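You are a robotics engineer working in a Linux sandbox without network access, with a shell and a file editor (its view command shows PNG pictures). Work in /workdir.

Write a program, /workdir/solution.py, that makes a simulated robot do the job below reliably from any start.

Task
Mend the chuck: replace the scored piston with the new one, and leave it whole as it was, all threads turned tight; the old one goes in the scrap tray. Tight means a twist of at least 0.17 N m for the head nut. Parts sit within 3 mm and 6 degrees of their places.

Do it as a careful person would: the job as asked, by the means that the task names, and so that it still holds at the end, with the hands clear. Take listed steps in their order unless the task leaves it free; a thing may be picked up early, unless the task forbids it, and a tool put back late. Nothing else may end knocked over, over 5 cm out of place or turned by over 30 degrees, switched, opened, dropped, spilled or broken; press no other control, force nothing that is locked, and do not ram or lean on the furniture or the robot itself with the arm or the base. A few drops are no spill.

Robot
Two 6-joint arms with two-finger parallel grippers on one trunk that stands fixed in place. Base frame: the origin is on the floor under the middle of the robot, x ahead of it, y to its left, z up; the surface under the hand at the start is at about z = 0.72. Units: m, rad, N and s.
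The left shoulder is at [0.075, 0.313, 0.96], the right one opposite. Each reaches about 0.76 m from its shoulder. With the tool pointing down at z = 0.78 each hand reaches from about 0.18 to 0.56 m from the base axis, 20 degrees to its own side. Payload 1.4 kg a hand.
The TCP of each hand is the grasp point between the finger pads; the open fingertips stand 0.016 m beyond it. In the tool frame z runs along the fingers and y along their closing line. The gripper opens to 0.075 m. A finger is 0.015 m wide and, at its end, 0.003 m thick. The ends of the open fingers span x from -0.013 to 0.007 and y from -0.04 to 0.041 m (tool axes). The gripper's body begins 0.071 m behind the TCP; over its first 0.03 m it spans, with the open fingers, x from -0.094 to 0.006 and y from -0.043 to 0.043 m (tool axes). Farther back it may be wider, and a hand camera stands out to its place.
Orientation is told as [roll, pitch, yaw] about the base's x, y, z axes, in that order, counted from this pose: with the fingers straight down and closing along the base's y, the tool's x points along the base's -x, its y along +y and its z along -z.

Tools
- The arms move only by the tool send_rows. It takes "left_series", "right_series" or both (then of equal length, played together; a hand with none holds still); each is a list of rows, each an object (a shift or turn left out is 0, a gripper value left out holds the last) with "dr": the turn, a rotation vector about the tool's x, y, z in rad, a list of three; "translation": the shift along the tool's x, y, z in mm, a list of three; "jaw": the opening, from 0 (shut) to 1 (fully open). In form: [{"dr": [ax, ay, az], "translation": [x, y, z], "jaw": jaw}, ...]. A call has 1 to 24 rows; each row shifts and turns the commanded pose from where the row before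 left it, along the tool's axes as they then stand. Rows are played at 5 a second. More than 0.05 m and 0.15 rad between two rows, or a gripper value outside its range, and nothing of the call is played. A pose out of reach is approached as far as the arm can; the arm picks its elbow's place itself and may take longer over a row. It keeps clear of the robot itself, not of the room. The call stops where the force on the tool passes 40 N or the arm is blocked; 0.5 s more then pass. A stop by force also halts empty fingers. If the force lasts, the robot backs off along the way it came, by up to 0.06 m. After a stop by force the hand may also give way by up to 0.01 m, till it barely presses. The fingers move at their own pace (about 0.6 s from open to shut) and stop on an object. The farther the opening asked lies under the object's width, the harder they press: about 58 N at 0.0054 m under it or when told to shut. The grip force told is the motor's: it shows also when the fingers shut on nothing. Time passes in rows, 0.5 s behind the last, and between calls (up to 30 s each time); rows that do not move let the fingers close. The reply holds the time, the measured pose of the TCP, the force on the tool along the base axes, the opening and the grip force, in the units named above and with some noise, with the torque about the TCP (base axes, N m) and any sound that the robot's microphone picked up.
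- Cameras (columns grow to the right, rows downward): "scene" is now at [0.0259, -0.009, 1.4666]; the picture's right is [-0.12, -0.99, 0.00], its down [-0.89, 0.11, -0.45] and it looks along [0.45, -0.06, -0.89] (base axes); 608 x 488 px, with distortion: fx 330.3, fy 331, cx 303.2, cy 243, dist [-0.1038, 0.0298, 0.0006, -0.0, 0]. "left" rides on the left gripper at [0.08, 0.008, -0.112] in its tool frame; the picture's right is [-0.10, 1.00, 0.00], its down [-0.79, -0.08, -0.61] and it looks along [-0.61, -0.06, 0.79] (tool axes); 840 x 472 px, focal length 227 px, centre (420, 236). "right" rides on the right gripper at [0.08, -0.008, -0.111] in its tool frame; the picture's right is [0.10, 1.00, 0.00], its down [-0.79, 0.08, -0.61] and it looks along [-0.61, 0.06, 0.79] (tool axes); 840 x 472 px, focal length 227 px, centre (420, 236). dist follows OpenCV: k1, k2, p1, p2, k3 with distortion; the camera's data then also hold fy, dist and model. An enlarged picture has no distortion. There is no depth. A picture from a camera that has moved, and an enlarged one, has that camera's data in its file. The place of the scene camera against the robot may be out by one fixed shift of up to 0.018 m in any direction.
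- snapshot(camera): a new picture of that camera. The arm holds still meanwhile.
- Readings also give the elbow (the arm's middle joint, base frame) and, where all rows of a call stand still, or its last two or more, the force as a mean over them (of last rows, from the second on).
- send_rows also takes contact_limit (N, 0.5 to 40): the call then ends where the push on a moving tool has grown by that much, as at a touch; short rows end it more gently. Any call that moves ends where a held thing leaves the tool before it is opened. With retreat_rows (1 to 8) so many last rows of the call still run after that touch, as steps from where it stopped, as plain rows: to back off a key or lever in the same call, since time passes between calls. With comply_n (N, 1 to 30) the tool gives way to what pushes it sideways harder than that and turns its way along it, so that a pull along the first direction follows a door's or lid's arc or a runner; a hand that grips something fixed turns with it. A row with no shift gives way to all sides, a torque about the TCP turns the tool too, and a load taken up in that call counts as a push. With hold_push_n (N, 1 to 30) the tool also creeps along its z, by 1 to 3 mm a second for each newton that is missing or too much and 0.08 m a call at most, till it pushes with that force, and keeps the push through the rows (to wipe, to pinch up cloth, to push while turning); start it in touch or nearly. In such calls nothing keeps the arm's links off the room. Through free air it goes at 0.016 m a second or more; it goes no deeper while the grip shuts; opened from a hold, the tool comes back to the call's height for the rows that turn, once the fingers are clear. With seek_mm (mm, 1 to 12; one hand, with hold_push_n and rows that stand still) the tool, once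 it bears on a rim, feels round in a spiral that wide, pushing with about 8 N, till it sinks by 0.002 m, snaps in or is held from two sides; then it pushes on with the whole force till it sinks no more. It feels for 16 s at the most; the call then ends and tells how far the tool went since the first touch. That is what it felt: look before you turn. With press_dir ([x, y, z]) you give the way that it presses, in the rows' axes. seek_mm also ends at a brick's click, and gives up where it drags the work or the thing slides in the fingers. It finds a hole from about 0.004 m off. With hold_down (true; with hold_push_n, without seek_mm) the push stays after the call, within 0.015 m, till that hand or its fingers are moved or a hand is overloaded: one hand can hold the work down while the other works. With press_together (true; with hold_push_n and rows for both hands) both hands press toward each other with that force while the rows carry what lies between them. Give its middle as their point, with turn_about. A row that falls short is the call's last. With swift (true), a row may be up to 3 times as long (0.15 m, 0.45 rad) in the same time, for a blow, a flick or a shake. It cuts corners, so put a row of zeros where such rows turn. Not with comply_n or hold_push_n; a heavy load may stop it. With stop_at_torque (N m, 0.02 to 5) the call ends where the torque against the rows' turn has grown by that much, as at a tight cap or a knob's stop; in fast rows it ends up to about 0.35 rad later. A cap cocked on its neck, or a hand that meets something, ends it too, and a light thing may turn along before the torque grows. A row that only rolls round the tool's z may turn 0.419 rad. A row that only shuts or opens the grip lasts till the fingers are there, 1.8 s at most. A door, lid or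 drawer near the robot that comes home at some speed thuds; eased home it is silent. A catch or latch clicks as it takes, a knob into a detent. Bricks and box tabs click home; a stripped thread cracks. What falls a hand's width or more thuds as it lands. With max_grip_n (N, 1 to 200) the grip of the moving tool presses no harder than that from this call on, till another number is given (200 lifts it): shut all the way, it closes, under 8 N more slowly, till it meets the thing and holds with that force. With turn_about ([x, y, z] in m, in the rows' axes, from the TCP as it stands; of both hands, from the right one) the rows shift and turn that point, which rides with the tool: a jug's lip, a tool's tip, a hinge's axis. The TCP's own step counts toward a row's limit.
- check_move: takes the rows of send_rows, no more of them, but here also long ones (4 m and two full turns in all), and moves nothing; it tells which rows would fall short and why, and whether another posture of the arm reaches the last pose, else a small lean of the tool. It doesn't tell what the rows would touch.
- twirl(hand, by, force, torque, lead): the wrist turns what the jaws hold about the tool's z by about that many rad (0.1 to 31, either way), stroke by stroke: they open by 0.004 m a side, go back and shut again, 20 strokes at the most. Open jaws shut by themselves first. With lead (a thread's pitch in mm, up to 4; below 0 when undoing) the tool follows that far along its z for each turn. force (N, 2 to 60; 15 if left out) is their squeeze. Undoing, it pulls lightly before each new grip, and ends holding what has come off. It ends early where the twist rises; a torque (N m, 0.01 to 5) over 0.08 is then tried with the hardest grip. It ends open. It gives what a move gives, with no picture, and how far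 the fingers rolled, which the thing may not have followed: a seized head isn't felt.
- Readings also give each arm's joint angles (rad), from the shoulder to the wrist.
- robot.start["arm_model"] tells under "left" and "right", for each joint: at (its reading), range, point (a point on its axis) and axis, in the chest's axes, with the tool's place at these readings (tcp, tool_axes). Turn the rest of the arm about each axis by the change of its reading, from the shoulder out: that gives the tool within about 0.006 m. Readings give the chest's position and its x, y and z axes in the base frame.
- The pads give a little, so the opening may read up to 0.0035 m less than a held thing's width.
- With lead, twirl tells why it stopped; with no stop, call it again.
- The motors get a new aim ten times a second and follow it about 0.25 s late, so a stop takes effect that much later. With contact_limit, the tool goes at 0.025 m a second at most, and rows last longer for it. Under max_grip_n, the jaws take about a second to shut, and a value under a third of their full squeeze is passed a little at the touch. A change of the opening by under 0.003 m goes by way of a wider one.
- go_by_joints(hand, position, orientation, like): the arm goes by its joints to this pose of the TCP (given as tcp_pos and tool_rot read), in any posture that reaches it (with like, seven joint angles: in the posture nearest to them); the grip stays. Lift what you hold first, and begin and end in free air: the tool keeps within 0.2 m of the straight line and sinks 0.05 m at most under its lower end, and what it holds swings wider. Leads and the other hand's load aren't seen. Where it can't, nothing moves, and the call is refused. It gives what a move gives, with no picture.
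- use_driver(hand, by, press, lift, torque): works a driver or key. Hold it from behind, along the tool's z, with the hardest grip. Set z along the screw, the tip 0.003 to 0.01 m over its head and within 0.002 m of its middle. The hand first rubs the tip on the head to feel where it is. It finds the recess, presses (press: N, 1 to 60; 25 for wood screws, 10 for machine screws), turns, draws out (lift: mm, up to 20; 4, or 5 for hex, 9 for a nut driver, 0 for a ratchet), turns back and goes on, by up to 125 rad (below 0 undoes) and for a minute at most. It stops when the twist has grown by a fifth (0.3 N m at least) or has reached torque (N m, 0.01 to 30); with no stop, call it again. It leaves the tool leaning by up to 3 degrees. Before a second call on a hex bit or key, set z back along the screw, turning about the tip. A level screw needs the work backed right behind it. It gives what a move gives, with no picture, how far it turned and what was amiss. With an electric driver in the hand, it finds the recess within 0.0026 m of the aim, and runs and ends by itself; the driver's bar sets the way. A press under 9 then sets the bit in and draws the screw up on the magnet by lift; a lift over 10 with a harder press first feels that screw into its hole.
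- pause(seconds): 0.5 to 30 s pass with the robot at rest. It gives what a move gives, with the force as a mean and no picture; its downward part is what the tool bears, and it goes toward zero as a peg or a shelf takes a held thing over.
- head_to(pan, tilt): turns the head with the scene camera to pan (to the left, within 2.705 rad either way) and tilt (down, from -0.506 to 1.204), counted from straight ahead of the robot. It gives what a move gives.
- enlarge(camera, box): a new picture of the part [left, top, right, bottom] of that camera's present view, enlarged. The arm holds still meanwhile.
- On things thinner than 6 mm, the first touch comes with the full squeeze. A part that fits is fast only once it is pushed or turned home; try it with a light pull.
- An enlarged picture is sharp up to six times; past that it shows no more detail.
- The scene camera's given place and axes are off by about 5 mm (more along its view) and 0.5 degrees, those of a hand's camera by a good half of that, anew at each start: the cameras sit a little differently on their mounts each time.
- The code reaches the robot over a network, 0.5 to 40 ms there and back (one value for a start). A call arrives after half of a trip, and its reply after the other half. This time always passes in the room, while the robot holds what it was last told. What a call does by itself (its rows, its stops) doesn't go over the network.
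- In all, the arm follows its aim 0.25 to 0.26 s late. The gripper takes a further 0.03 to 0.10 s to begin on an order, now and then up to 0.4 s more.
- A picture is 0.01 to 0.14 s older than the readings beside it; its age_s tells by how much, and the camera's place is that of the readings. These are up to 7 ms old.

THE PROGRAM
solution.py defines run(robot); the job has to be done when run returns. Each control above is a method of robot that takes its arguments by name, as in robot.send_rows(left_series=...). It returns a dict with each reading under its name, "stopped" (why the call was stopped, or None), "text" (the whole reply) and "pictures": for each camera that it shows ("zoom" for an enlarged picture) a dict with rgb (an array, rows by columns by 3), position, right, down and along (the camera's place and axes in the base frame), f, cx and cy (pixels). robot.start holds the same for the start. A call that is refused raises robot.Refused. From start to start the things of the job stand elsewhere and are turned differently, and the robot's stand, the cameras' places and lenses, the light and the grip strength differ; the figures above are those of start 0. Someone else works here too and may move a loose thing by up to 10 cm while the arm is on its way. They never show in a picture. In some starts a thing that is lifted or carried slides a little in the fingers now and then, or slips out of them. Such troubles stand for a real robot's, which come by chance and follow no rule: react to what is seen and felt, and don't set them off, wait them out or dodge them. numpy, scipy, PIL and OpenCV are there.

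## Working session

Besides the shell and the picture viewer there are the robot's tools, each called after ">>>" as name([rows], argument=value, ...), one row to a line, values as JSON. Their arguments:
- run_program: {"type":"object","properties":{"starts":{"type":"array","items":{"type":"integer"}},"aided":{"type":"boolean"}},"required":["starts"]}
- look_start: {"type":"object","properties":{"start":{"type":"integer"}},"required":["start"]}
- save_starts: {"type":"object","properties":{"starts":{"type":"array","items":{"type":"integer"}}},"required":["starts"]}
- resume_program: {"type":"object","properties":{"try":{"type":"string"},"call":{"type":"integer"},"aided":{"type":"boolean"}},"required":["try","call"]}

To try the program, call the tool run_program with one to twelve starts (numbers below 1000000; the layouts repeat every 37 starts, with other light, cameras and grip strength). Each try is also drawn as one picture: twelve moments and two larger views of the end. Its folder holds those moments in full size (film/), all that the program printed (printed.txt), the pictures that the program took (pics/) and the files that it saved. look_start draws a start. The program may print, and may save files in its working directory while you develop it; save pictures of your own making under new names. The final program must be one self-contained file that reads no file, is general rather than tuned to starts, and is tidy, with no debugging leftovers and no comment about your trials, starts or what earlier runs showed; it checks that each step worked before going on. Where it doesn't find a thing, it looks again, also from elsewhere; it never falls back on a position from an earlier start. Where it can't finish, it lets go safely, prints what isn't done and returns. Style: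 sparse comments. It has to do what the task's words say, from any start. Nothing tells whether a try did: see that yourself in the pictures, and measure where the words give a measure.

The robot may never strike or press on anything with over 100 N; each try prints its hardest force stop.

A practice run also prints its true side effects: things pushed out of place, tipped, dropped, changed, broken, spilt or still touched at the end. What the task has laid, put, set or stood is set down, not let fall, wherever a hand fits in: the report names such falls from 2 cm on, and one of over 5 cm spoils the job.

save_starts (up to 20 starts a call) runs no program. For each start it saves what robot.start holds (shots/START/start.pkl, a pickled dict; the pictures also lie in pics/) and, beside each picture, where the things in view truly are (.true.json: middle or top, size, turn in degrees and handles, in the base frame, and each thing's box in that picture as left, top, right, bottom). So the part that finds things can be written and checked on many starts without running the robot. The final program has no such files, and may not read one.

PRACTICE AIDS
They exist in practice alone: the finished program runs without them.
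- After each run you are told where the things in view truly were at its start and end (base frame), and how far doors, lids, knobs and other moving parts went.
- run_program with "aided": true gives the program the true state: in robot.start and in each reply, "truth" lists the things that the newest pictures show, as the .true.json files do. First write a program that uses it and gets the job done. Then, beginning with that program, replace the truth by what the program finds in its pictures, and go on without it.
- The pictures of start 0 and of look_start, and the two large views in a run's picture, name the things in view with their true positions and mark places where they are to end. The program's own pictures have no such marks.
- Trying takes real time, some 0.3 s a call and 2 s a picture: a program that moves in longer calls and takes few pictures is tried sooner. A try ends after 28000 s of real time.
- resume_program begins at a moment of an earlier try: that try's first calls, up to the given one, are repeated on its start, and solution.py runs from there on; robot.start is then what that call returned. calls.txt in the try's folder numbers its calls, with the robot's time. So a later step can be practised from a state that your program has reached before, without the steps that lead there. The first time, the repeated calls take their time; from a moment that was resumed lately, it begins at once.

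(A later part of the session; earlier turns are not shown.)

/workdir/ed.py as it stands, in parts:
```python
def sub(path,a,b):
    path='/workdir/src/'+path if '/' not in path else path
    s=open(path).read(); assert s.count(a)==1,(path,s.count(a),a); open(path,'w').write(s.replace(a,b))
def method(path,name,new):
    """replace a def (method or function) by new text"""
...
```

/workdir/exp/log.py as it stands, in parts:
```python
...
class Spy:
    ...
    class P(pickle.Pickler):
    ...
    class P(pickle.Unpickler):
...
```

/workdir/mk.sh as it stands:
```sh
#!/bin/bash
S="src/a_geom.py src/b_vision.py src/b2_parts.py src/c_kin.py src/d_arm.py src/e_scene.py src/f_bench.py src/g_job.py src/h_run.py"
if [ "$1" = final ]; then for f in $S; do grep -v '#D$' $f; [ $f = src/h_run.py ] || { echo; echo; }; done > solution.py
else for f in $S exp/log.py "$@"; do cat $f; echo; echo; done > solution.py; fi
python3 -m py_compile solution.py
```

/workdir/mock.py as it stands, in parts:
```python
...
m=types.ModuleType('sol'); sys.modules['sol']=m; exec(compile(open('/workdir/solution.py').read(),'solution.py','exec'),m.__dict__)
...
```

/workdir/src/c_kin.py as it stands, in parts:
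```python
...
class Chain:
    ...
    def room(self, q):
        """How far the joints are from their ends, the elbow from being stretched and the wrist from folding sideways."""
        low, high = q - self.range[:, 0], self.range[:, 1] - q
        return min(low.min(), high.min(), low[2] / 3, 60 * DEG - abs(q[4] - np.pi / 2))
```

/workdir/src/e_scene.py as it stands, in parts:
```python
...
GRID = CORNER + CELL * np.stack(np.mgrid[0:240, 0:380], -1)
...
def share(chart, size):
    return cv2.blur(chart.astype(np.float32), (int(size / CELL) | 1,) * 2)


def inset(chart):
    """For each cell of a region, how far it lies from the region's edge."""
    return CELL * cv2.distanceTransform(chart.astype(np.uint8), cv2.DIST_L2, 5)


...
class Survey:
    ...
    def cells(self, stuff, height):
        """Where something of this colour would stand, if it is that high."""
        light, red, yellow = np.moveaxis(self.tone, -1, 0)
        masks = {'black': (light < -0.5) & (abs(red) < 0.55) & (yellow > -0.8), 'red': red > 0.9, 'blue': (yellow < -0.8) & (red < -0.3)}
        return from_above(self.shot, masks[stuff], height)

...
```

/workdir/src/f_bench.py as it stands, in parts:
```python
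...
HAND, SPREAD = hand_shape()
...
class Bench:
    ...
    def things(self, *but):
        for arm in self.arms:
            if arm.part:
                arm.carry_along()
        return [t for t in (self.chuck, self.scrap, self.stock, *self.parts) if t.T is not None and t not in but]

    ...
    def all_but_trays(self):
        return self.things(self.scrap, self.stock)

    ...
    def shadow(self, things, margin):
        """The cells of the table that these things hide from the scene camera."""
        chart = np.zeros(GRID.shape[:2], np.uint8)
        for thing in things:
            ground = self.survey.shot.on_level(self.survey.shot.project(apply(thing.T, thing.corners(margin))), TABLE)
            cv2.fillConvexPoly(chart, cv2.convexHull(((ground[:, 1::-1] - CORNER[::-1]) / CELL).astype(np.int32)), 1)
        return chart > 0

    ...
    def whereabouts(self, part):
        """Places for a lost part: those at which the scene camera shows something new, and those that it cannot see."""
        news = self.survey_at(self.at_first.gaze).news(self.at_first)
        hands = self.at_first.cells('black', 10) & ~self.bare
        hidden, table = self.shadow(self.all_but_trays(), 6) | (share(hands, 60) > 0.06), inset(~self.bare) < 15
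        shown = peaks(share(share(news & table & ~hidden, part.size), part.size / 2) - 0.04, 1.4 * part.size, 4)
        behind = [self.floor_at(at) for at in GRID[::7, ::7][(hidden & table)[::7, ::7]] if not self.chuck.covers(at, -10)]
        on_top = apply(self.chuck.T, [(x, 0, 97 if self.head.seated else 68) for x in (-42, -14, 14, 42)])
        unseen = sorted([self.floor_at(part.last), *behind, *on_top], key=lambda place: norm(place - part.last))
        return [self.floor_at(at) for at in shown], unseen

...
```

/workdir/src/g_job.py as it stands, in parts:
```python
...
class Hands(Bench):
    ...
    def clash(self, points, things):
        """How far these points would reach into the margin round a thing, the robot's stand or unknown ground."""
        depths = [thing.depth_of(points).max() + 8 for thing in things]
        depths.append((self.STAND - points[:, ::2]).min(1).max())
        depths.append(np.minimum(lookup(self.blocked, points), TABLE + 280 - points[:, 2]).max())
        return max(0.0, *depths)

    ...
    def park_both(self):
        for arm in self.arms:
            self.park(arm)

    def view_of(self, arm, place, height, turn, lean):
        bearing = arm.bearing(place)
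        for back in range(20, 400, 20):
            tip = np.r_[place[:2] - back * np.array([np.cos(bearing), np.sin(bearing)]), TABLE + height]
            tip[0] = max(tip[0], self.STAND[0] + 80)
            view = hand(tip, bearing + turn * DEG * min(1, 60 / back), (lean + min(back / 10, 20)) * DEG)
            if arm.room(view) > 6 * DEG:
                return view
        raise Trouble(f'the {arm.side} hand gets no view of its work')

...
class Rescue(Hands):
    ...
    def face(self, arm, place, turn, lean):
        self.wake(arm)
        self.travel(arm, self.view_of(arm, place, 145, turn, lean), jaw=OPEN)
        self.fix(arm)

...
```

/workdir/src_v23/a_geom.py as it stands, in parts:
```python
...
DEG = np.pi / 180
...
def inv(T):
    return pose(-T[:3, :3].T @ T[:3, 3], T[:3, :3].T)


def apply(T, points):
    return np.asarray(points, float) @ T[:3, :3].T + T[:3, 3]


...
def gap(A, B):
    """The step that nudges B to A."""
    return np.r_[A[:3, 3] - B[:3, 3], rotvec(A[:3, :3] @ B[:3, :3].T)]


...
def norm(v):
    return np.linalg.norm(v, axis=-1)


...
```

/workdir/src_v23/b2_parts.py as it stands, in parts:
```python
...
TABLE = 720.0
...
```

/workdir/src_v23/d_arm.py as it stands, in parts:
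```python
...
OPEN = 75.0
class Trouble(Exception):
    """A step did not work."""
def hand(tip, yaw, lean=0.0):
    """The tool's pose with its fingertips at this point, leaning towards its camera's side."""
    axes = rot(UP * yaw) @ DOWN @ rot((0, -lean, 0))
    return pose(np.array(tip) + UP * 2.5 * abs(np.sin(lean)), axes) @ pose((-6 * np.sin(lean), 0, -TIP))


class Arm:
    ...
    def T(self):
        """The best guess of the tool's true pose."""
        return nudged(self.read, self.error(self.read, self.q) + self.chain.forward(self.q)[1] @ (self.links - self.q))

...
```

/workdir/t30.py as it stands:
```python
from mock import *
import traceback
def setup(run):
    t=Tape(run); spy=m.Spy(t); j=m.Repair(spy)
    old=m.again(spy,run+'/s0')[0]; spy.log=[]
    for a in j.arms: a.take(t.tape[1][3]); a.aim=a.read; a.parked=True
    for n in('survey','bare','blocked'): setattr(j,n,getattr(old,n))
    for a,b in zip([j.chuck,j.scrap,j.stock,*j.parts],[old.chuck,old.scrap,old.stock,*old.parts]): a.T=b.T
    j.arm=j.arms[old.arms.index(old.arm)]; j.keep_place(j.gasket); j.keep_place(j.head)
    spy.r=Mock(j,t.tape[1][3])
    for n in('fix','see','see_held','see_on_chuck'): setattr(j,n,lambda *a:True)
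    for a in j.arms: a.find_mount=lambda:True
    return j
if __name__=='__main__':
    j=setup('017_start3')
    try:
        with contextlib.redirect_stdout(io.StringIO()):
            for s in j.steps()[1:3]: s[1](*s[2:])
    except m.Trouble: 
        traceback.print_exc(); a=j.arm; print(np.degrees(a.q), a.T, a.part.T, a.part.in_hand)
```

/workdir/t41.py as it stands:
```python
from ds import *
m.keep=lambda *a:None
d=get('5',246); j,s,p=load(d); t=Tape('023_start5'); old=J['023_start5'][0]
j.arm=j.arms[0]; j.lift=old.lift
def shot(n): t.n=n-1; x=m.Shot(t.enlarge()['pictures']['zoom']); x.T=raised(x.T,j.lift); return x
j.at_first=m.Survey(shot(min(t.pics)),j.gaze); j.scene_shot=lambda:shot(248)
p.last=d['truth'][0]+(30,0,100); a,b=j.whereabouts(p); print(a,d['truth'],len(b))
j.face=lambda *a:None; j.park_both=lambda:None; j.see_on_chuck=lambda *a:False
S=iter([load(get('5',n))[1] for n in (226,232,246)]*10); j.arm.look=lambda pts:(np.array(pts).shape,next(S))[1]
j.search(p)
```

```bash
cd /workdir && python3 - <<'E'
exec(open('ed.py').read())
sub('f_bench.py',"""        hands = self.at_first.cells('black', 10) & ~self.bare
        hidden, table = self.shadow(self.all_but_trays(), 6) | (share(hands, 60) > 0.06), inset(~self.bare) < 15
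""","""        hidden, hands = self.shadow(self.all_but_trays(), 6), self.at_first.cells('black', 10) & ~self.bare
        table = (inset(~self.bare) < 15) & (inset(~hands) > 14)
""")
sub('g_job.py',"            if arm.room(view) > 6 * DEG:","            if arm.room(view) > 6 * DEG and self.clash(apply(view, HAND + SPREAD * OPEN), self.things(arm.part)) < 12:")
E
./mk.sh exp/e13.py; python3 t41.py | grep -v "weigh\|match"; cat > t42.py <<'E'
from t30 import *
for run in sorted(glob.glob('runs/02[01]_start*'))[int(sys.argv[1])::2]:
    run=run[5:]
    with contextlib.redirect_stdout(io.StringIO()): j=setup(run)
    out=[]
    for a in j.arms:
        for view in ((175, 0, 10), (150, 45, 0), (150, -45, 0), (140, 0, 32), (140, 80, 10), (160, -20, 20)):
            try:
                v=j.view_of(a,j.chuck.T[:3,3],*view); c=j.clash; j.clash=lambda *a:0; w=j.view_of(a,j.chuck.T[:3,3],*view); del j.clash; out.append(int(norm(gap(v,w)[:3])))
            except m.Trouble: out.append('X')
    bad=[]; P=GRID[::20,::20][j.bare[::20,::20]]
    for at in P:
        at=np.r_[at,TABLE]; a=min(j.arms,key=lambda arm: norm(arm.chain.points[0] - at) + 120 * (arm is not j.arm))
        for turn in(-75,75,0):
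            try: j.view_of(a,at,145,turn,22)
            except m.Trouble: bad.append((*at[:2].astype(int),turn))
    print(run,out,len(P),len(bad),bad[:6])
E
(python3 t42.py 0 > /tmp/o0 2>&1 & python3 t42.py 1 > /tmp/o1 2>&1; wait); cat /tmp/o0 /tmp/o1 | cut -c1-200
```

```text
[array([520., 352., 720.])] (array([524. , 356.9, 731. ]), 158.0, 56) 51
INSPECT 0 1 [520. 352. 720.] 0.62 cpu 4
020_start1 [0, 0, 0, 0, 0, 0, 0, 0, 0, 0, 0, 0] 57 5 [(80, -600, -75), (480, 120, -75), (560, 200, -75), (560, 200, 75), (560, 200, 0)]
020_start13 [0, 0, 0, 0, 0, 0, 0, 0, 0, 0, 0, 0] 62 9 [(320, -360, 75), (320, -280, 75), (320, 360, -75), (320, 440, -75), (400, -360, 75), (400, 440, -75)]
020_start23 [0, 0, 0, 0, 0, 0, 0, 0, 0, 0, 0, 0] 67 20 [(400, -520, -75), (400, -520, 75), (400, -440, 75), (400, 280, -75), (400, 360, -75), (400, 360, 75)]
020_start29 [0, 0, 0, 0, 0, 0, 0, 0, 0, 0, 0, 0] 70 12 [(240, -440, 75), (240, -360, 75), (240, 360, -75), (240, 440, -75), (320, -440, 75), (320, -360, 75)]
020_start34 [0, 0, 0, 0, 0, 0, 0, 0, 0, 0, 0, 0] 71 15 [(320, -360, 75), (320, -280, 75), (320, 360, -75), (320, 440, -75), (320, 520, -75), (320, 520, 0)]
020_start6 [0, 0, 0, 0, 0, 0, 0, 0, 0, 0, 0, 0] 67 14 [(320, -360, 75), (320, -280, 75), (320, 360, -75), (320, 440, -75), (320, 520, -75), (320, 520, 0)]
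021_start100 [0, 0, 0, 0, 0, 0, 0, 0, 0, 0, 0, 0] 65 10 [(240, 440, -75), (320, -360, 75), (320, -280, 75), (320, 440, -75), (320, 520, -75), (400, -360, 75)]
021_start102 [0, 0, 0, 0, 0, 0, 0, 0, 0, 0, 0, 0] 77 19 [(320, -440, -75), (320, -440, 75), (320, -440, 0), (320, -360, 75), (320, -280, 75), (320, 360, -75)]
021_start81 [0, 0, 0, 0, 0, 0, 0, 0, 0, 0, 0, 0] 68 9 [(320, -360, 75), (320, -280, 75), (320, 360, -75), (320, 440, -75), (400, -360, 75), (400, 440, -75)]
021_start88 [0, 0, 0, 0, 0, 0, 0, 0, 0, 0, 0, 0] 79 16 [(320, -440, 75), (320, -360, 75), (320, 360, -75), (320, 440, -75), (320, 440, 75), (320, 440, 0)]
021_start91 [0, 0, 0, 0, 0, 0, 0, 0, 0, 0, 0, 0] 71 13 [(320, -520, 75), (320, -520, 0), (320, -440, 75), (320, -360, 75), (320, 280, -75), (320, 360, -75)]
021_start96 [0, 0, 0, 0, 0, 0, 0, 0, 0, 0, 0, 0] 67 11 [(240, -360, 75), (240, 360, -75), (240, 440, -75), (240, 520, -75), (320, -360, 75), (320, -280, 75)]
020_start12 [0, 0, 0, 0, 0, 0, 0, 0, 0, 0, 0, 0] 72 13 [(320, -520, 75), (320, -520, 0), (320, -440, 75), (320, -360, 75), (320, 280, -75), (320, 360, -75)]
020_start16 [0, 0, 0, 0, 0, 0, 0, 0, 0, 0, 0, 0] 65 14 [(400, -440, -75), (400, -440, 75), (400, -440, 0), (400, -360, 75), (400, 360, -75), (400, 440, -75)]
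020_start25 [0, 0, 0, 0, 0, 0, 0, 0, 0, 0, 0, 0] 68 16 [(320, -520, 75), (320, -520, 0), (320, -440, 75), (320, -360, 75), (320, 280, -75), (320, 360, -75)]
020_start30 [0, 0, 0, 0, 0, 0, 0, 0, 0, 0, 0, 0] 70 10 [(240, -440, 75), (240, -360, 75), (240, 360, -75), (240, 440, -75), (320, -440, 75), (320, -360, 75)]
020_start35 [0, 0, 0, 0, 0, 0, 0, 0, 0, 0, 0, 0] 74 12 [(240, -440, 75), (240, -360, 75), (240, 360, -75), (240, 440, -75), (320, -440, 75), (320, -360, 75)]
020_start8 [0, 0, 0, 0, 0, 0, 0, 0, 0, 0, 0, 0] 69 14 [(400, -520, -75), (400, -520, 75), (400, -520, 0), (400, -440, 75), (400, 280, -75), (400, 360, -75)]
021_start101 [0, 0, 0, 0, 0, 0, 0, 0, 0, 0, 0, 0] 69 17 [(320, -440, -75), (320, -440, 75), (320, -440, 0), (320, -360, 75), (320, -280, 75), (320, 360, -75)]
021_start76 [0, 0, 0, 0, 0, 0, 0, 0, 0, 0, 0, 0] 70 16 [(320, -520, 75), (320, -520, 0), (320, -440, 75), (320, -360, 75), (320, 280, -75), (320, 360, -75)]
021_start84 [0, 0, 0, 0, 0, 0, 0, 0, 0, 0, 0, 0] 67 7 [(240, -360, 75), (240, 360, -75), (240, 440, -75), (320, -360, 75), (320, 440, -75), (400, -360, 75)]
021_start89 [0, 0, 0, 0, 0, 0, 0, 0, 0, 0, 0, 0] 62 12 [(400, -360, 75), (400, -280, 75), (400, 440, -75), (400, 520, -75), (400, 520, 75), (400, 520, 0)]
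021_start95 [0, 0, 0, 0, 0, 0, 0, 0, 0, 0, 0, 0] 71 15 [(320, -440, 75), (320, -360, 75), (320, 360, -75), (320, 440, -75), (320, 440, 75), (400, -440, 75)]
021_start98 [0, 0, 0, 0, 0, 0, 0, 0, 0, 0, 0, 0] 70 19 [(320, -440, -75), (320, -440, 75), (320, -440, 0), (320, -360, 75), (320, -280, 75), (320, 360, -75)]
```

```bash
cd /workdir && python3 - <<'E'
exec(open('ed.py').read())
method('g_job.py','view_of','''
    def view_of(self, arm, place, height, turn, lean):
        """A pose from which the hand sees a place: farther back, higher or less turned where it must be."""
        bearing = arm.bearing(place)
        for most, higher, back in product((1, 0.5), (0, 70, 140), range(20, 400, 20)):
            tip = np.r_[place[:2] - back * np.array([np.cos(bearing), np.sin(bearing)]), TABLE + height + higher]
            tip[0] = max(tip[0], self.STAND[0] + 80)
            view = hand(tip, bearing + turn * DEG * min(most, 60 / back), (lean + min(back / 10, 20)) * DEG)
            if self.clash(apply(view, HAND + SPREAD * OPEN), self.things(arm.part)) < 12 and arm.room(view) > 6 * DEG:
                return view
        raise Trouble(f'the {arm.side} hand gets no view of its work')
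''')
E
./mk.sh exp/e13.py; sed -i 's/\[int(sys.argv\[1\])::2\]/[int(sys.argv[1])::6]/' t42.py; (python3 t42.py 0 > /tmp/o0 2>&1 & python3 t42.py 1 > /tmp/o1 2>&1; wait); cat /tmp/o0 /tmp/o1 | cut -c1-200
cat > t43.py <<'E'
from t30 import *
run=sys.argv[1]
with contextlib.redirect_stdout(io.StringIO()): j=setup(run)
rng=np.random.default_rng(0); P=GRID[j.bare&(inset(j.bare)>10)]; worst=[]
for at in P[rng.integers(len(P),size=25)]:
    at=np.r_[at,TABLE]; a=min(j.arms,key=lambda arm: norm(arm.chain.points[0] - at) + 120 * (arm is not j.arm)); out=io.StringIO(); n=len(j.robot.log); r=[]
    try:
        with contextlib.redirect_stdout(out):
            for turn in(-75,75,0):
                j.face(a,at,turn,22); p=apply(inv(a.T@a.mount),at); r.append((p[:2]/p[2]*227+(420,236)).astype(int).tolist()+[int(p[2])])
            j.park_both()
    except m.Trouble as e: r.append(e)
    print(at[:2],r,[l.split('clash')[1].split()[0] if 'clash' in l else l for l in out.getvalue().split('\n') if 'MOCK' in l or 'clash' in l and 'clash 0' not in l])
E
python3 t43.py 020_start23
```

```text
020_start1 [0, 0, 0, 0, 0, 0, 0, 0, 0, 0, 0, 0] 57 1 [(80, -600, -75)]
020_start29 [0, 0, 0, 0, 0, 0, 0, 0, 0, 0, 0, 0] 70 0 []
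021_start100 [0, 0, 0, 0, 0, 0, 0, 0, 0, 0, 0, 0] 65 0 []
021_start88 [0, 0, 0, 0, 0, 0, 0, 0, 0, 0, 0, 0] 79 0 []
020_start12 [0, 0, 0, 0, 0, 0, 0, 0, 0, 0, 0, 0] 72 0 []
020_start30 [0, 0, 0, 0, 0, 0, 0, 0, 0, 0, 0, 0] 70 0 []
021_start101 [0, 0, 0, 0, 0, 0, 0, 0, 0, 0, 0, 0] 69 0 []
021_start89 [0, 0, 0, 0, 0, 0, 0, 0, 0, 0, 0, 0] 62 0 []
[764. 316.] [[464, 63, 350], [371, 156, 342], [421, 148, 307]] ['48']
[ 664. -308.] [[483, 117, 248], [361, 103, 240], [422, 117, 248]] []
[ 604. -432.] [[483, 96, 225], [361, 103, 240], [424, 105, 235]] []
[ 484. -368.] [[445, 93, 223], [406, 88, 220], [424, 105, 235]] []
[ 504. -504.] [[481, 131, 269], [369, 62, 267], [420, 136, 277]] ['4']
[372. 300.] [[429, 52, 254], [395, 57, 256], [415, 105, 235]] []
[388. 296.] [[429, 52, 254], [394, 93, 223], [415, 105, 235]] []
[ 364. -504.] [[480, 75, 275], [410, 52, 254], [424, 105, 235]] []
[436.  -8.] [[434, 88, 220], [394, 93, 223], [415, 105, 235]] []
[ 748. -108.] [[473, 146, 333], [371, 156, 342], [422, 157, 354]] []
[668. 140.] [[479, 103, 240], [356, 117, 248], [418, 128, 262]] []
[808. 232.] [[475, 142, 315], [368, 153, 324], [421, 152, 322]] ['2']
[ 600. -356.] [[464, 94, 224], [386, 85, 219], [424, 105, 235]] []
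[648.  40.] [[479, 118, 260], [358, 131, 269], [418, 128, 262]] []
[888. 340.] [[459, 100, 438], [376, 127, 393], [424, 165, 539]] ['29', '39']
[ 708. -236.] [[481, 131, 269], [360, 118, 260], [420, 136, 277]] []
[660.  96.] [[479, 118, 260], [358, 131, 269], [418, 128, 262]] []
[ 620. -480.] [[483, 117, 248], [360, 118, 260], [422, 117, 248]] ['1', '4']
[ 628. -512.] [[471, 153, 324], [366, 146, 333], [422, 117, 248]] ['4', '101']
[828. 360.] [[462, 71, 375], [388, 158, 495], [417, 84, 395]] []
[ 488. -408.] [[445, 93, 223], [406, 88, 220], [424, 105, 235]] []
[748. 172.] [[478, 129, 279], [362, 141, 288], [420, 143, 292]] []
[ 680. -264.] [[483, 117, 248], [361, 103, 240], [421, 128, 262]] []
[ 356. -136.] [[445, 93, 223], [361, 103, 240], [424, 105, 235]] []
[544. 328.] [[429, 52, 254], [395, 57, 256], [422, 155, 338]] ['15', '227']
```

>>> run_program(starts=[0,1,3,5,9,12,18,22,25,31,34,36], aided=true)

```text
start 0: the program ran to its end; ended at 1057 s after 642 calls; force stops 0; side effects: service piston is still touched; picture: runs/024_start0/film.png
truly, at the start (base frame, m): new piston middle [0.276, -0.257, 0.742], turned -57.0 degrees; head gasket middle [0.435, 0.178, 0.788], turned -90.0 degrees; jaw head middle [0.435, 0.178, 0.808], turned -90.0 degrees; head nut middle [0.435, 0.223, 0.826], turned -90.0 degrees; head nut middle [0.435, 0.133, 0.826], turned -90.0 degrees; scrap tray top [0.453, -0.068, 0.724], turned 18.0 degrees; scrap tray middle [0.453, -0.068, 0.732], turned 18.0 degrees; blue piston tray middle [0.365, -0.272, 0.725], turned -90.0 degrees; spray bottle middle [0.55, 0.6, 1.035], turned -20.0 degrees; sponge middle [0.47, 0.77, 0.916]; leaflet middle [0.661, -0.014, 0.853], turned -91.0 degrees
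truly, at the end (base frame, m): new piston middle [0.277, -0.256, 0.785], turned -57.0 degrees; head gasket middle [0.324, 0.194, 0.723], turned -90.0 degrees; guide bush middle [0.454, 0.05, 0.727], turned 156.0 degrees; jaw head middle [0.388, 0.321, 0.737], turned 0.0 degrees; head nut middle [0.39, 0.042, 0.729], turned 18.0 degrees; head nut middle [0.578, 0.303, 0.729], turned -111.0 degrees; scored piston middle [0.455, -0.071, 0.746], turned -117.0 degrees; scrap tray top [0.454, -0.069, 0.724], turned 18.0 degrees; blue piston tray middle [0.365, -0.272, 0.725], turned -90.0 degrees; scrap tray middle [0.454, -0.069, 0.732], turned 18.0 degrees; leaflet middle [0.667, -0.016, 0.853], turned -93.0 degrees
truly, parts that move: drawer slides from 0 (shut) to 475 (open) mm: 0 at the start, 0 to 0 on the way, 0 at the end
DONE [' fit the new piston'] 15 troubles

start 1: the program ran to its end; ended at 2847 s after 1137 calls; force stops 0; side effects: service piston on the floor; picture: runs/024_start1/film.png
truly, at the start (base frame, m): new piston middle [0.372, -0.225, 0.742], turned -68.0 degrees; head gasket middle [0.504, -0.111, 0.788], turned -135.0 degrees; jaw head middle [0.504, -0.111, 0.808], turned -135.0 degrees; head nut middle [0.536, -0.079, 0.826], turned -135.0 degrees; head nut middle [0.472, -0.143, 0.826], turned -135.0 degrees; scrap tray top [0.273, -0.297, 0.724], turned -146.0 degrees; scrap tray middle [0.273, -0.297, 0.732], turned -146.0 degrees; blue piston tray middle [0.136, -0.38, 0.725], turned -135.0 degrees; leaflet middle [0.634, -0.396, 0.853], turned -153.0 degrees
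truly, at the end (base frame, m): new piston middle [0.966, -0.161, 0.01], turned 135.0 degrees; head gasket middle [0.405, -0.073, 0.723], turned -135.0 degrees; guide bush middle [0.652, -0.075, 0.727], turned 24.0 degrees; jaw head middle [0.434, -0.28, 0.737], turned -133.0 degrees; head nut middle [0.339, -0.167, 0.729], turned -148.0 degrees; head nut middle [0.42, -0.216, 0.729], turned -168.0 degrees; scored piston middle [0.272, -0.295, 0.746], turned -88.0 degrees; scrap tray top [0.273, -0.297, 0.724], turned -146.0 degrees; scrap tray middle [0.273, -0.297, 0.732], turned -146.0 degrees; blue piston tray middle [0.136, -0.38, 0.725], turned -135.0 degrees
truly, parts that move: spray bottle trigger turns from 0 (shut) to 20 (open) degrees: -0 at the start, -0 to -0 on the way, -0 at the end
DONE [' fit the new piston'] 7 troubles

start 3: the program ran to its end; ended at 1398 s after 637 calls; force stops 0; side effects: service piston is still touched; picture: runs/024_start3/film.png
truly, at the start (base frame, m): new piston middle [0.362, -0.28, 0.746], turned -108.0 degrees; head gasket middle [0.485, 0.228, 0.788], turned -90.0 degrees; jaw head middle [0.485, 0.228, 0.808], turned -90.0 degrees; head nut middle [0.485, 0.273, 0.826], turned -90.0 degrees; head nut middle [0.485, 0.183, 0.826], turned -90.0 degrees; scrap tray top [0.43, -0.047, 0.724], turned 145.0 degrees; scrap tray middle [0.43, -0.047, 0.732], turned 145.0 degrees; blue piston tray middle [0.394, -0.267, 0.725], turned -118.0 degrees
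truly, at the end (base frame, m): new piston middle [0.503, 0.336, 0.841], turned 42.0 degrees; head gasket middle [0.368, 0.318, 0.723], turned 90.0 degrees; guide bush middle [0.414, 0.097, 0.727], turned -144.0 degrees; jaw head middle [0.37, 0.158, 0.737], turned -90.0 degrees; head nut middle [0.451, 0.335, 0.729], turned -173.0 degrees; head nut middle [0.455, 0.113, 0.729], turned -137.0 degrees; scored piston middle [0.432, -0.049, 0.746], turned 175.0 degrees; scrap tray top [0.432, -0.048, 0.724], turned 145.0 degrees; spray bottle middle [0.6, 0.65, 1.035], turned -20.0 degrees; blue piston tray middle [0.394, -0.267, 0.725], turned -118.0 degrees; leaflet middle [0.82, 0.092, 0.853], turned -90.0 degrees; scrap tray middle [0.432, -0.048, 0.732], turned 145.0 degrees
truly, parts that move: drawer slides from 0 (shut) to 475 (open) mm: 0 at the start, 0 to 0 on the way, 0 at the end
DONE [' fit the new piston'] 15 troubles

start 5: the program ran to its end; ended at 1606 s after 932 calls; force stops 0; side effects: none; picture: runs/024_start5/film.png
truly, at the start (base frame, m): new piston middle [0.442, -0.113, 0.742], turned -46.0 degrees; head gasket middle [0.535, 0.228, 0.788], turned -90.0 degrees; jaw head middle [0.535, 0.228, 0.808], turned -90.0 degrees; head nut middle [0.535, 0.273, 0.826], turned -90.0 degrees; head nut middle [0.535, 0.183, 0.826], turned -90.0 degrees; scrap tray top [0.608, 0.025, 0.724], turned 93.0 degrees; blue piston tray middle [0.465, -0.222, 0.725], turned -90.0 degrees; scrap tray middle [0.608, 0.025, 0.732], turned 93.0 degrees
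truly, at the end (base frame, m): new piston middle [0.536, 0.228, 0.788], turned 151.0 degrees; head gasket middle [0.434, 0.227, 0.723], turned 90.0 degrees; guide bush middle [0.403, 0.329, 0.733], turned -180.0 degrees; jaw head middle [0.432, 0.068, 0.737], turned -90.0 degrees; head nut middle [0.447, 0.341, 0.729], turned -26.0 degrees; head nut middle [0.512, 0.355, 0.729], turned -114.0 degrees; scored piston middle [0.61, 0.024, 0.746], turned -99.0 degrees; scrap tray top [0.608, 0.025, 0.724], turned 93.0 degrees; scrap tray middle [0.608, 0.025, 0.732], turned 93.0 degrees; leaflet middle [0.907, 0.095, 0.853], turned -93.0 degrees; blue piston tray middle [0.465, -0.222, 0.725], turned -90.0 degrees
truly, parts that move: spray bottle trigger turns from 0 (shut) to 20 (open) degrees: -0 at the start, -0 to -0 on the way, -0 at the end
DONE [' take off the guide bush'] 9 troubles

start 9: the program ran to its end; ended at 1126 s after 646 calls; force stops 0; side effects: none; picture: runs/024_start9/film.png
truly, at the start (base frame, m): new piston middle [0.527, -0.155, 0.742], turned 167.0 degrees; head gasket middle [0.485, 0.128, 0.788], turned -90.0 degrees; jaw head middle [0.485, 0.128, 0.808], turned -90.0 degrees; head nut middle [0.485, 0.173, 0.826], turned -90.0 degrees; head nut middle [0.485, 0.083, 0.826], turned -90.0 degrees; scrap tray top [0.493, -0.031, 0.724], turned -71.0 degrees; scrap tray middle [0.493, -0.031, 0.732], turned -71.0 degrees; blue piston tray middle [0.415, -0.322, 0.725], turned -90.0 degrees; spray bottle middle [0.6, 0.55, 1.035], turned -20.0 degrees; spray bottle trigger middle [0.566, 0.562, 1.125], turned to -0.0 degrees (shut 0.0, open 20.0)
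truly, at the end (base frame, m): new piston middle [0.485, 0.127, 0.788], turned 151.0 degrees; head gasket middle [0.4, 0.347, 0.723], turned 0.0 degrees; guide bush middle [0.375, 0.189, 0.727], turned -93.0 degrees; jaw head middle [0.433, 0.266, 0.737], turned 0.0 degrees; head nut middle [0.523, -0.002, 0.733], turned -78.0 degrees; head nut middle [0.385, 0.028, 0.729], turned -2.0 degrees; scored piston middle [0.5, -0.031, 0.746], turned -149.0 degrees; scrap tray top [0.497, -0.03, 0.724], turned -72.0 degrees; scrap tray middle [0.497, -0.03, 0.732], turned -72.0 degrees; leaflet middle [0.728, -0.021, 0.853], turned -76.0 degrees; blue piston tray middle [0.415, -0.322, 0.725], turned -90.0 degrees
truly, parts that move: spray bottle trigger turns from 0 (shut) to 20 (open) degrees: -0 at the start, -0 to -0 on the way, -0 at the end; drawer slides from 0 (shut) to 475 (open) mm: 0 at the start, 0 to 0 on the way, 0 at the end
DONE [] 4 troubles

start 12: the program ran to its end; ended at 1672 s after 1001 calls; force stops 0; side effects: none; picture: runs/024_start12/film.png
truly, at the start (base frame, m): new piston middle [0.6, -0.069, 0.742], turned -28.0 degrees; head gasket middle [0.485, 0.128, 0.788], turned -90.0 degrees; jaw head middle [0.485, 0.128, 0.808], turned -90.0 degrees; head nut middle [0.485, 0.173, 0.826], turned -90.0 degrees; head nut middle [0.485, 0.083, 0.826], turned -90.0 degrees; scrap tray top [0.37, -0.085, 0.724], turned -148.0 degrees; scrap tray middle [0.37, -0.085, 0.732], turned -148.0 degrees; blue piston tray middle [0.415, -0.322, 0.725], turned -90.0 degrees
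truly, at the end (base frame, m): new piston middle [0.4, 0.149, 0.732], turned 97.0 degrees; head gasket middle [0.371, 0.15, 0.723], turned -90.0 degrees; guide bush middle [0.387, 0.34, 0.727], turned -46.0 degrees; jaw head middle [0.433, 0.276, 0.737], turned 0.0 degrees; head nut middle [0.372, 0.034, 0.729], turned 51.0 degrees; head nut middle [0.542, 0.261, 0.729], turned 134.0 degrees; scored piston middle [0.371, -0.086, 0.746], turned -121.0 degrees; scrap tray top [0.372, -0.087, 0.724], turned -148.0 degrees; blue piston tray middle [0.415, -0.322, 0.725], turned -90.0 degrees; spray bottle middle [0.6, 0.55, 1.035], turned -20.0 degrees; scrap tray middle [0.372, -0.087, 0.732], turned -148.0 degrees
truly, parts that move: spray bottle trigger turns from 0 (shut) to 20 (open) degrees: -0 at the start, -0 to -0 on the way, -0 at the end; drawer slides from 0 (shut) to 475 (open) mm: 0 at the start, 0 to 0 on the way, 0 at the end
DONE [' fit the new piston'] 9 troubles

start 18: the program ran to its end; ended at 1564 s after 685 calls; force stops 5, the hardest at 42 N; side effects: service nut on the floor; picture: runs/024_start18/film.png
truly, at the start (base frame, m): new piston middle [0.443, -0.093, 0.742], turned 167.0 degrees; head gasket middle [0.485, 0.228, 0.788], turned -90.0 degrees; jaw head middle [0.485, 0.228, 0.808], turned -90.0 degrees; head nut middle [0.485, 0.273, 0.826], turned -90.0 degrees; head nut middle [0.485, 0.183, 0.826], turned -90.0 degrees; scrap tray top [0.565, -0.222, 0.724], turned -90.0 degrees; blue piston tray middle [0.415, -0.222, 0.725], turned -90.0 degrees; scrap tray middle [0.565, -0.222, 0.732], turned -90.0 degrees
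truly, at the end (base frame, m): new piston middle [0.516, -0.14, 0.732], turned 95.0 degrees; head gasket middle [0.486, 0.228, 0.789], turned -90.0 degrees; jaw head middle [0.485, 0.228, 0.808], turned -89.0 degrees; head nut middle [0.123, 0.304, 0.013], turned -127.0 degrees; head nut middle [0.485, 0.183, 0.828], turned 103.0 degrees; scrap tray top [0.565, -0.222, 0.724], turned -90.0 degrees; blue piston tray middle [0.415, -0.222, 0.725], turned -90.0 degrees
truly, parts that move: spray bottle trigger turns from 0 (shut) to 20 (open) degrees: -0 at the start, -0 to -0 on the way, -0 at the end
solution.py:1539: RuntimeWarning: invalid value encountered in scalar subtract
  lambda T: self.stance(giver, part, T, part.in_hand)[0] + to_goal(taker, T)[0] - limit + 5))
DONE [' take off the head nut', ' take off the head nut', ' take off the jaw head', ' take off the guide bush', ' take off the gasket', ' scrap the scored piston', ' fit the new piston'] 29 troubles

start 22: the program ran to its end; ended at 3855 s after 2090 calls; force stops 0; side effects: none; picture: runs/024_start22/film.png
truly, at the start (base frame, m): new piston middle [0.348, -0.226, 0.746], turned 155.0 degrees; head gasket middle [0.435, 0.228, 0.788], turned -90.0 degrees; jaw head middle [0.435, 0.228, 0.808], turned -90.0 degrees; head nut middle [0.435, 0.273, 0.826], turned -90.0 degrees; head nut middle [0.435, 0.183, 0.826], turned -90.0 degrees; scrap tray top [0.337, -0.046, 0.724], turned -89.0 degrees; scrap tray middle [0.337, -0.046, 0.732], turned -89.0 degrees; spray bottle trigger middle [0.516, 0.662, 1.125], turned to -0.0 degrees (shut 0.0, open 20.0); blue piston tray middle [0.38, -0.255, 0.725], turned -72.0 degrees; spray bottle middle [0.55, 0.65,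 1.035], turned -20.0 degrees; sponge middle [0.47, 0.82, 0.916]
truly, at the end (base frame, m): new piston middle [0.436, 0.228, 0.788], turned -101.0 degrees; head gasket middle [0.323, 0.234, 0.723], turned -90.0 degrees; guide bush middle [0.392, 0.365, 0.727], turned -77.0 degrees; jaw head middle [0.387, 0.091, 0.737], turned 0.0 degrees; head nut middle [0.432, 0.326, 0.729], turned -50.0 degrees; head nut middle [0.251, -0.448, 0.731], turned 90.0 degrees; scored piston middle [0.339, -0.047, 0.746], turned -131.0 degrees; scrap tray top [0.337, -0.047, 0.724], turned -89.0 degrees; leaflet middle [0.68, 0.108, 0.853], turned -86.0 degrees; scrap tray middle [0.337, -0.047, 0.732], turned -89.0 degrees; blue piston tray middle [0.381, -0.255, 0.725], turned -73.0 degrees
truly, parts that move: spray bottle trigger turns from 0 (shut) to 20 (open) degrees: -0 at the start, -0 to -0 on the way, -0 at the end; drawer slides from 0 (shut) to 475 (open) mm: 0 at the start, 0 to 0 on the way, 0 at the end
DONE [' take off the head nut', ' take off the guide bush'] 10 troubles

start 25: the program ran to its end; ended at 1185 s after 687 calls; force stops 0; side effects: none; picture: runs/024_start25/film.png
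truly, at the start (base frame, m): new piston middle [0.506, -0.081, 0.742], turned -16.0 degrees; head gasket middle [0.485, 0.128, 0.788], turned -90.0 degrees; jaw head middle [0.485, 0.128, 0.808], turned -90.0 degrees; head nut middle [0.485, 0.173, 0.826], turned -90.0 degrees; head nut middle [0.485, 0.083, 0.826], turned -90.0 degrees; scrap tray top [0.565, -0.322, 0.724], turned -90.0 degrees; blue piston tray middle [0.415, -0.322, 0.725], turned -90.0 degrees
truly, at the end (base frame, m): new piston middle [0.486, 0.128, 0.788], turned 32.0 degrees; head gasket middle [0.387, 0.164, 0.723], turned -90.0 degrees; guide bush middle [0.356, 0.05, 0.727], turned 105.0 degrees; jaw head middle [0.432, 0.273, 0.737], turned 0.0 degrees; head nut middle [0.421, -0.041, 0.729], turned -169.0 degrees; head nut middle [0.401, 0.02, 0.729], turned -148.0 degrees; scored piston middle [0.572, -0.323, 0.746], turned -131.0 degrees; scrap tray top [0.566, -0.322, 0.724], turned -90.0 degrees; leaflet middle [0.742, 0.023, 0.853], turned -85.0 degrees; blue piston tray middle [0.415, -0.322, 0.725], turned -90.0 degrees
DONE [] 4 troubles

start 31: the program ran to its end; ended at 2606 s after 1187 calls; force stops 0; side effects: service nut on the floor; picture: runs/024_start31/film.png
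truly, at the start (base frame, m): new piston middle [0.278, 0.02, 0.742], turned 136.0 degrees; head gasket middle [0.435, 0.228, 0.788], turned -90.0 degrees; jaw head middle [0.435, 0.228, 0.808], turned -90.0 degrees; head nut middle [0.435, 0.273, 0.826], turned -90.0 degrees; head nut middle [0.435, 0.183, 0.826], turned -90.0 degrees; scrap tray top [0.515, -0.222, 0.724], turned -90.0 degrees; blue piston tray middle [0.365, -0.222, 0.725], turned -90.0 degrees; scrap tray middle [0.515, -0.222, 0.732], turned -90.0 degrees
truly, at the end (base frame, m): new piston middle [0.435, 0.227, 0.788], turned -174.0 degrees; head gasket middle [0.329, 0.245, 0.723], turned -90.0 degrees; guide bush middle [0.397, 0.018, 0.727], turned -45.0 degrees; jaw head middle [0.394, 0.37, 0.737], turned 0.0 degrees; head nut middle [0.139, 0.663, 0.013], turned -56.0 degrees; head nut middle [0.409, 0.098, 0.729], turned -95.0 degrees; scored piston middle [0.52, -0.222, 0.746], turned -165.0 degrees; scrap tray top [0.515, -0.222, 0.724], turned -90.0 degrees; leaflet middle [0.778, 0.152, 0.853], turned -83.0 degrees; blue piston tray middle [0.365, -0.222, 0.725], turned -90.0 degrees; scrap tray middle [0.515, -0.222, 0.732], turned -90.0 degrees
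truly, parts that move: drawer slides from 0 (shut) to 475 (open) mm: 0 at the start, 0 to 0 on the way, 0 at the end
DONE [' take off the head nut'] 7 troubles

start 34: the program ran to its end; ended at 1176 s after 666 calls; force stops 0; side effects: none; picture: runs/024_start34/film.png
truly, at the start (base frame, m): new piston middle [0.583, -0.039, 0.742], turned 66.0 degrees; head gasket middle [0.485, 0.228, 0.788], turned -90.0 degrees; jaw head middle [0.485, 0.228, 0.808], turned -90.0 degrees; head nut middle [0.485, 0.273, 0.826], turned -90.0 degrees; head nut middle [0.485, 0.183, 0.826], turned -90.0 degrees; scrap tray top [0.565, -0.222, 0.724], turned -90.0 degrees; blue piston tray middle [0.415, -0.222, 0.725], turned -90.0 degrees; scrap tray middle [0.565, -0.222, 0.732], turned -90.0 degrees
truly, at the end (base frame, m): new piston middle [0.485, 0.228, 0.788], turned 119.0 degrees; head gasket middle [0.376, 0.244, 0.723], turned -90.0 degrees; guide bush middle [0.385, 0.109, 0.727], turned 41.0 degrees; jaw head middle [0.472, 0.368, 0.737], turned 0.0 degrees; head nut middle [0.423, 0.094, 0.729], turned 127.0 degrees; head nut middle [0.377, 0.432, 0.733], turned 120.0 degrees; scored piston middle [0.566, -0.222, 0.746], turned -159.0 degrees; scrap tray top [0.565, -0.222, 0.724], turned -90.0 degrees; leaflet middle [0.794, 0.055, 0.853], turned -85.0 degrees; blue piston tray middle [0.415, -0.222, 0.725], turned -90.0 degrees
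truly, parts that move: spray bottle trigger turns from 0 (shut) to 20 (open) degrees: -0 at the start, -0 to -0 on the way, -0 at the end; drawer slides from 0 (shut) to 475 (open) mm: 0 at the start, 0 to 0 on the way, 0 at the end
DONE [' take off the head nut'] 7 troubles

start 36: the program ran to its end; ended at 1752 s after 931 calls; force stops 0; side effects: none; picture: runs/024_start36/film.png
truly, at the start (base frame, m): new piston middle [0.446, 0.077, 0.742], turned 106.0 degrees; head gasket middle [0.485, 0.228, 0.788], turned -90.0 degrees; jaw head middle [0.485, 0.228, 0.808], turned -90.0 degrees; head nut middle [0.485, 0.273, 0.826], turned -90.0 degrees; head nut middle [0.485, 0.183, 0.826], turned -90.0 degrees; scrap tray top [0.565, -0.222, 0.724], turned -90.0 degrees; blue piston tray middle [0.415, -0.222, 0.725], turned -90.0 degrees; scrap tray middle [0.565, -0.222, 0.732], turned -90.0 degrees
truly, at the end (base frame, m): new piston middle [0.485, 0.227, 0.788], turned 180.0 degrees; head gasket middle [0.384, 0.237, 0.723], turned -90.0 degrees; guide bush middle [0.385, 0.107, 0.727], turned 16.0 degrees; jaw head middle [0.429, 0.364, 0.737], turned 0.0 degrees; head nut middle [0.395, 0.427, 0.729], turned -35.0 degrees; head nut middle [0.559, 0.341, 0.729], turned 76.0 degrees; scored piston middle [0.568, -0.221, 0.746], turned -160.0 degrees; scrap tray top [0.565, -0.222, 0.724], turned -90.0 degrees; blue piston tray middle [0.415, -0.222, 0.725], turned -90.0 degrees; leaflet middle [0.858, 0.091, 0.853], turned -86.0 degrees
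truly, parts that move: spray bottle trigger turns from 0 (shut) to 20 (open) degrees: -0 at the start, -0 to -0 on the way, -0 at the end; drawer slides from 0 (shut) to 475 (open) mm: 0 at the start, 0 to 0 on the way, 0 at the end
DONE [] 5 troubles
```

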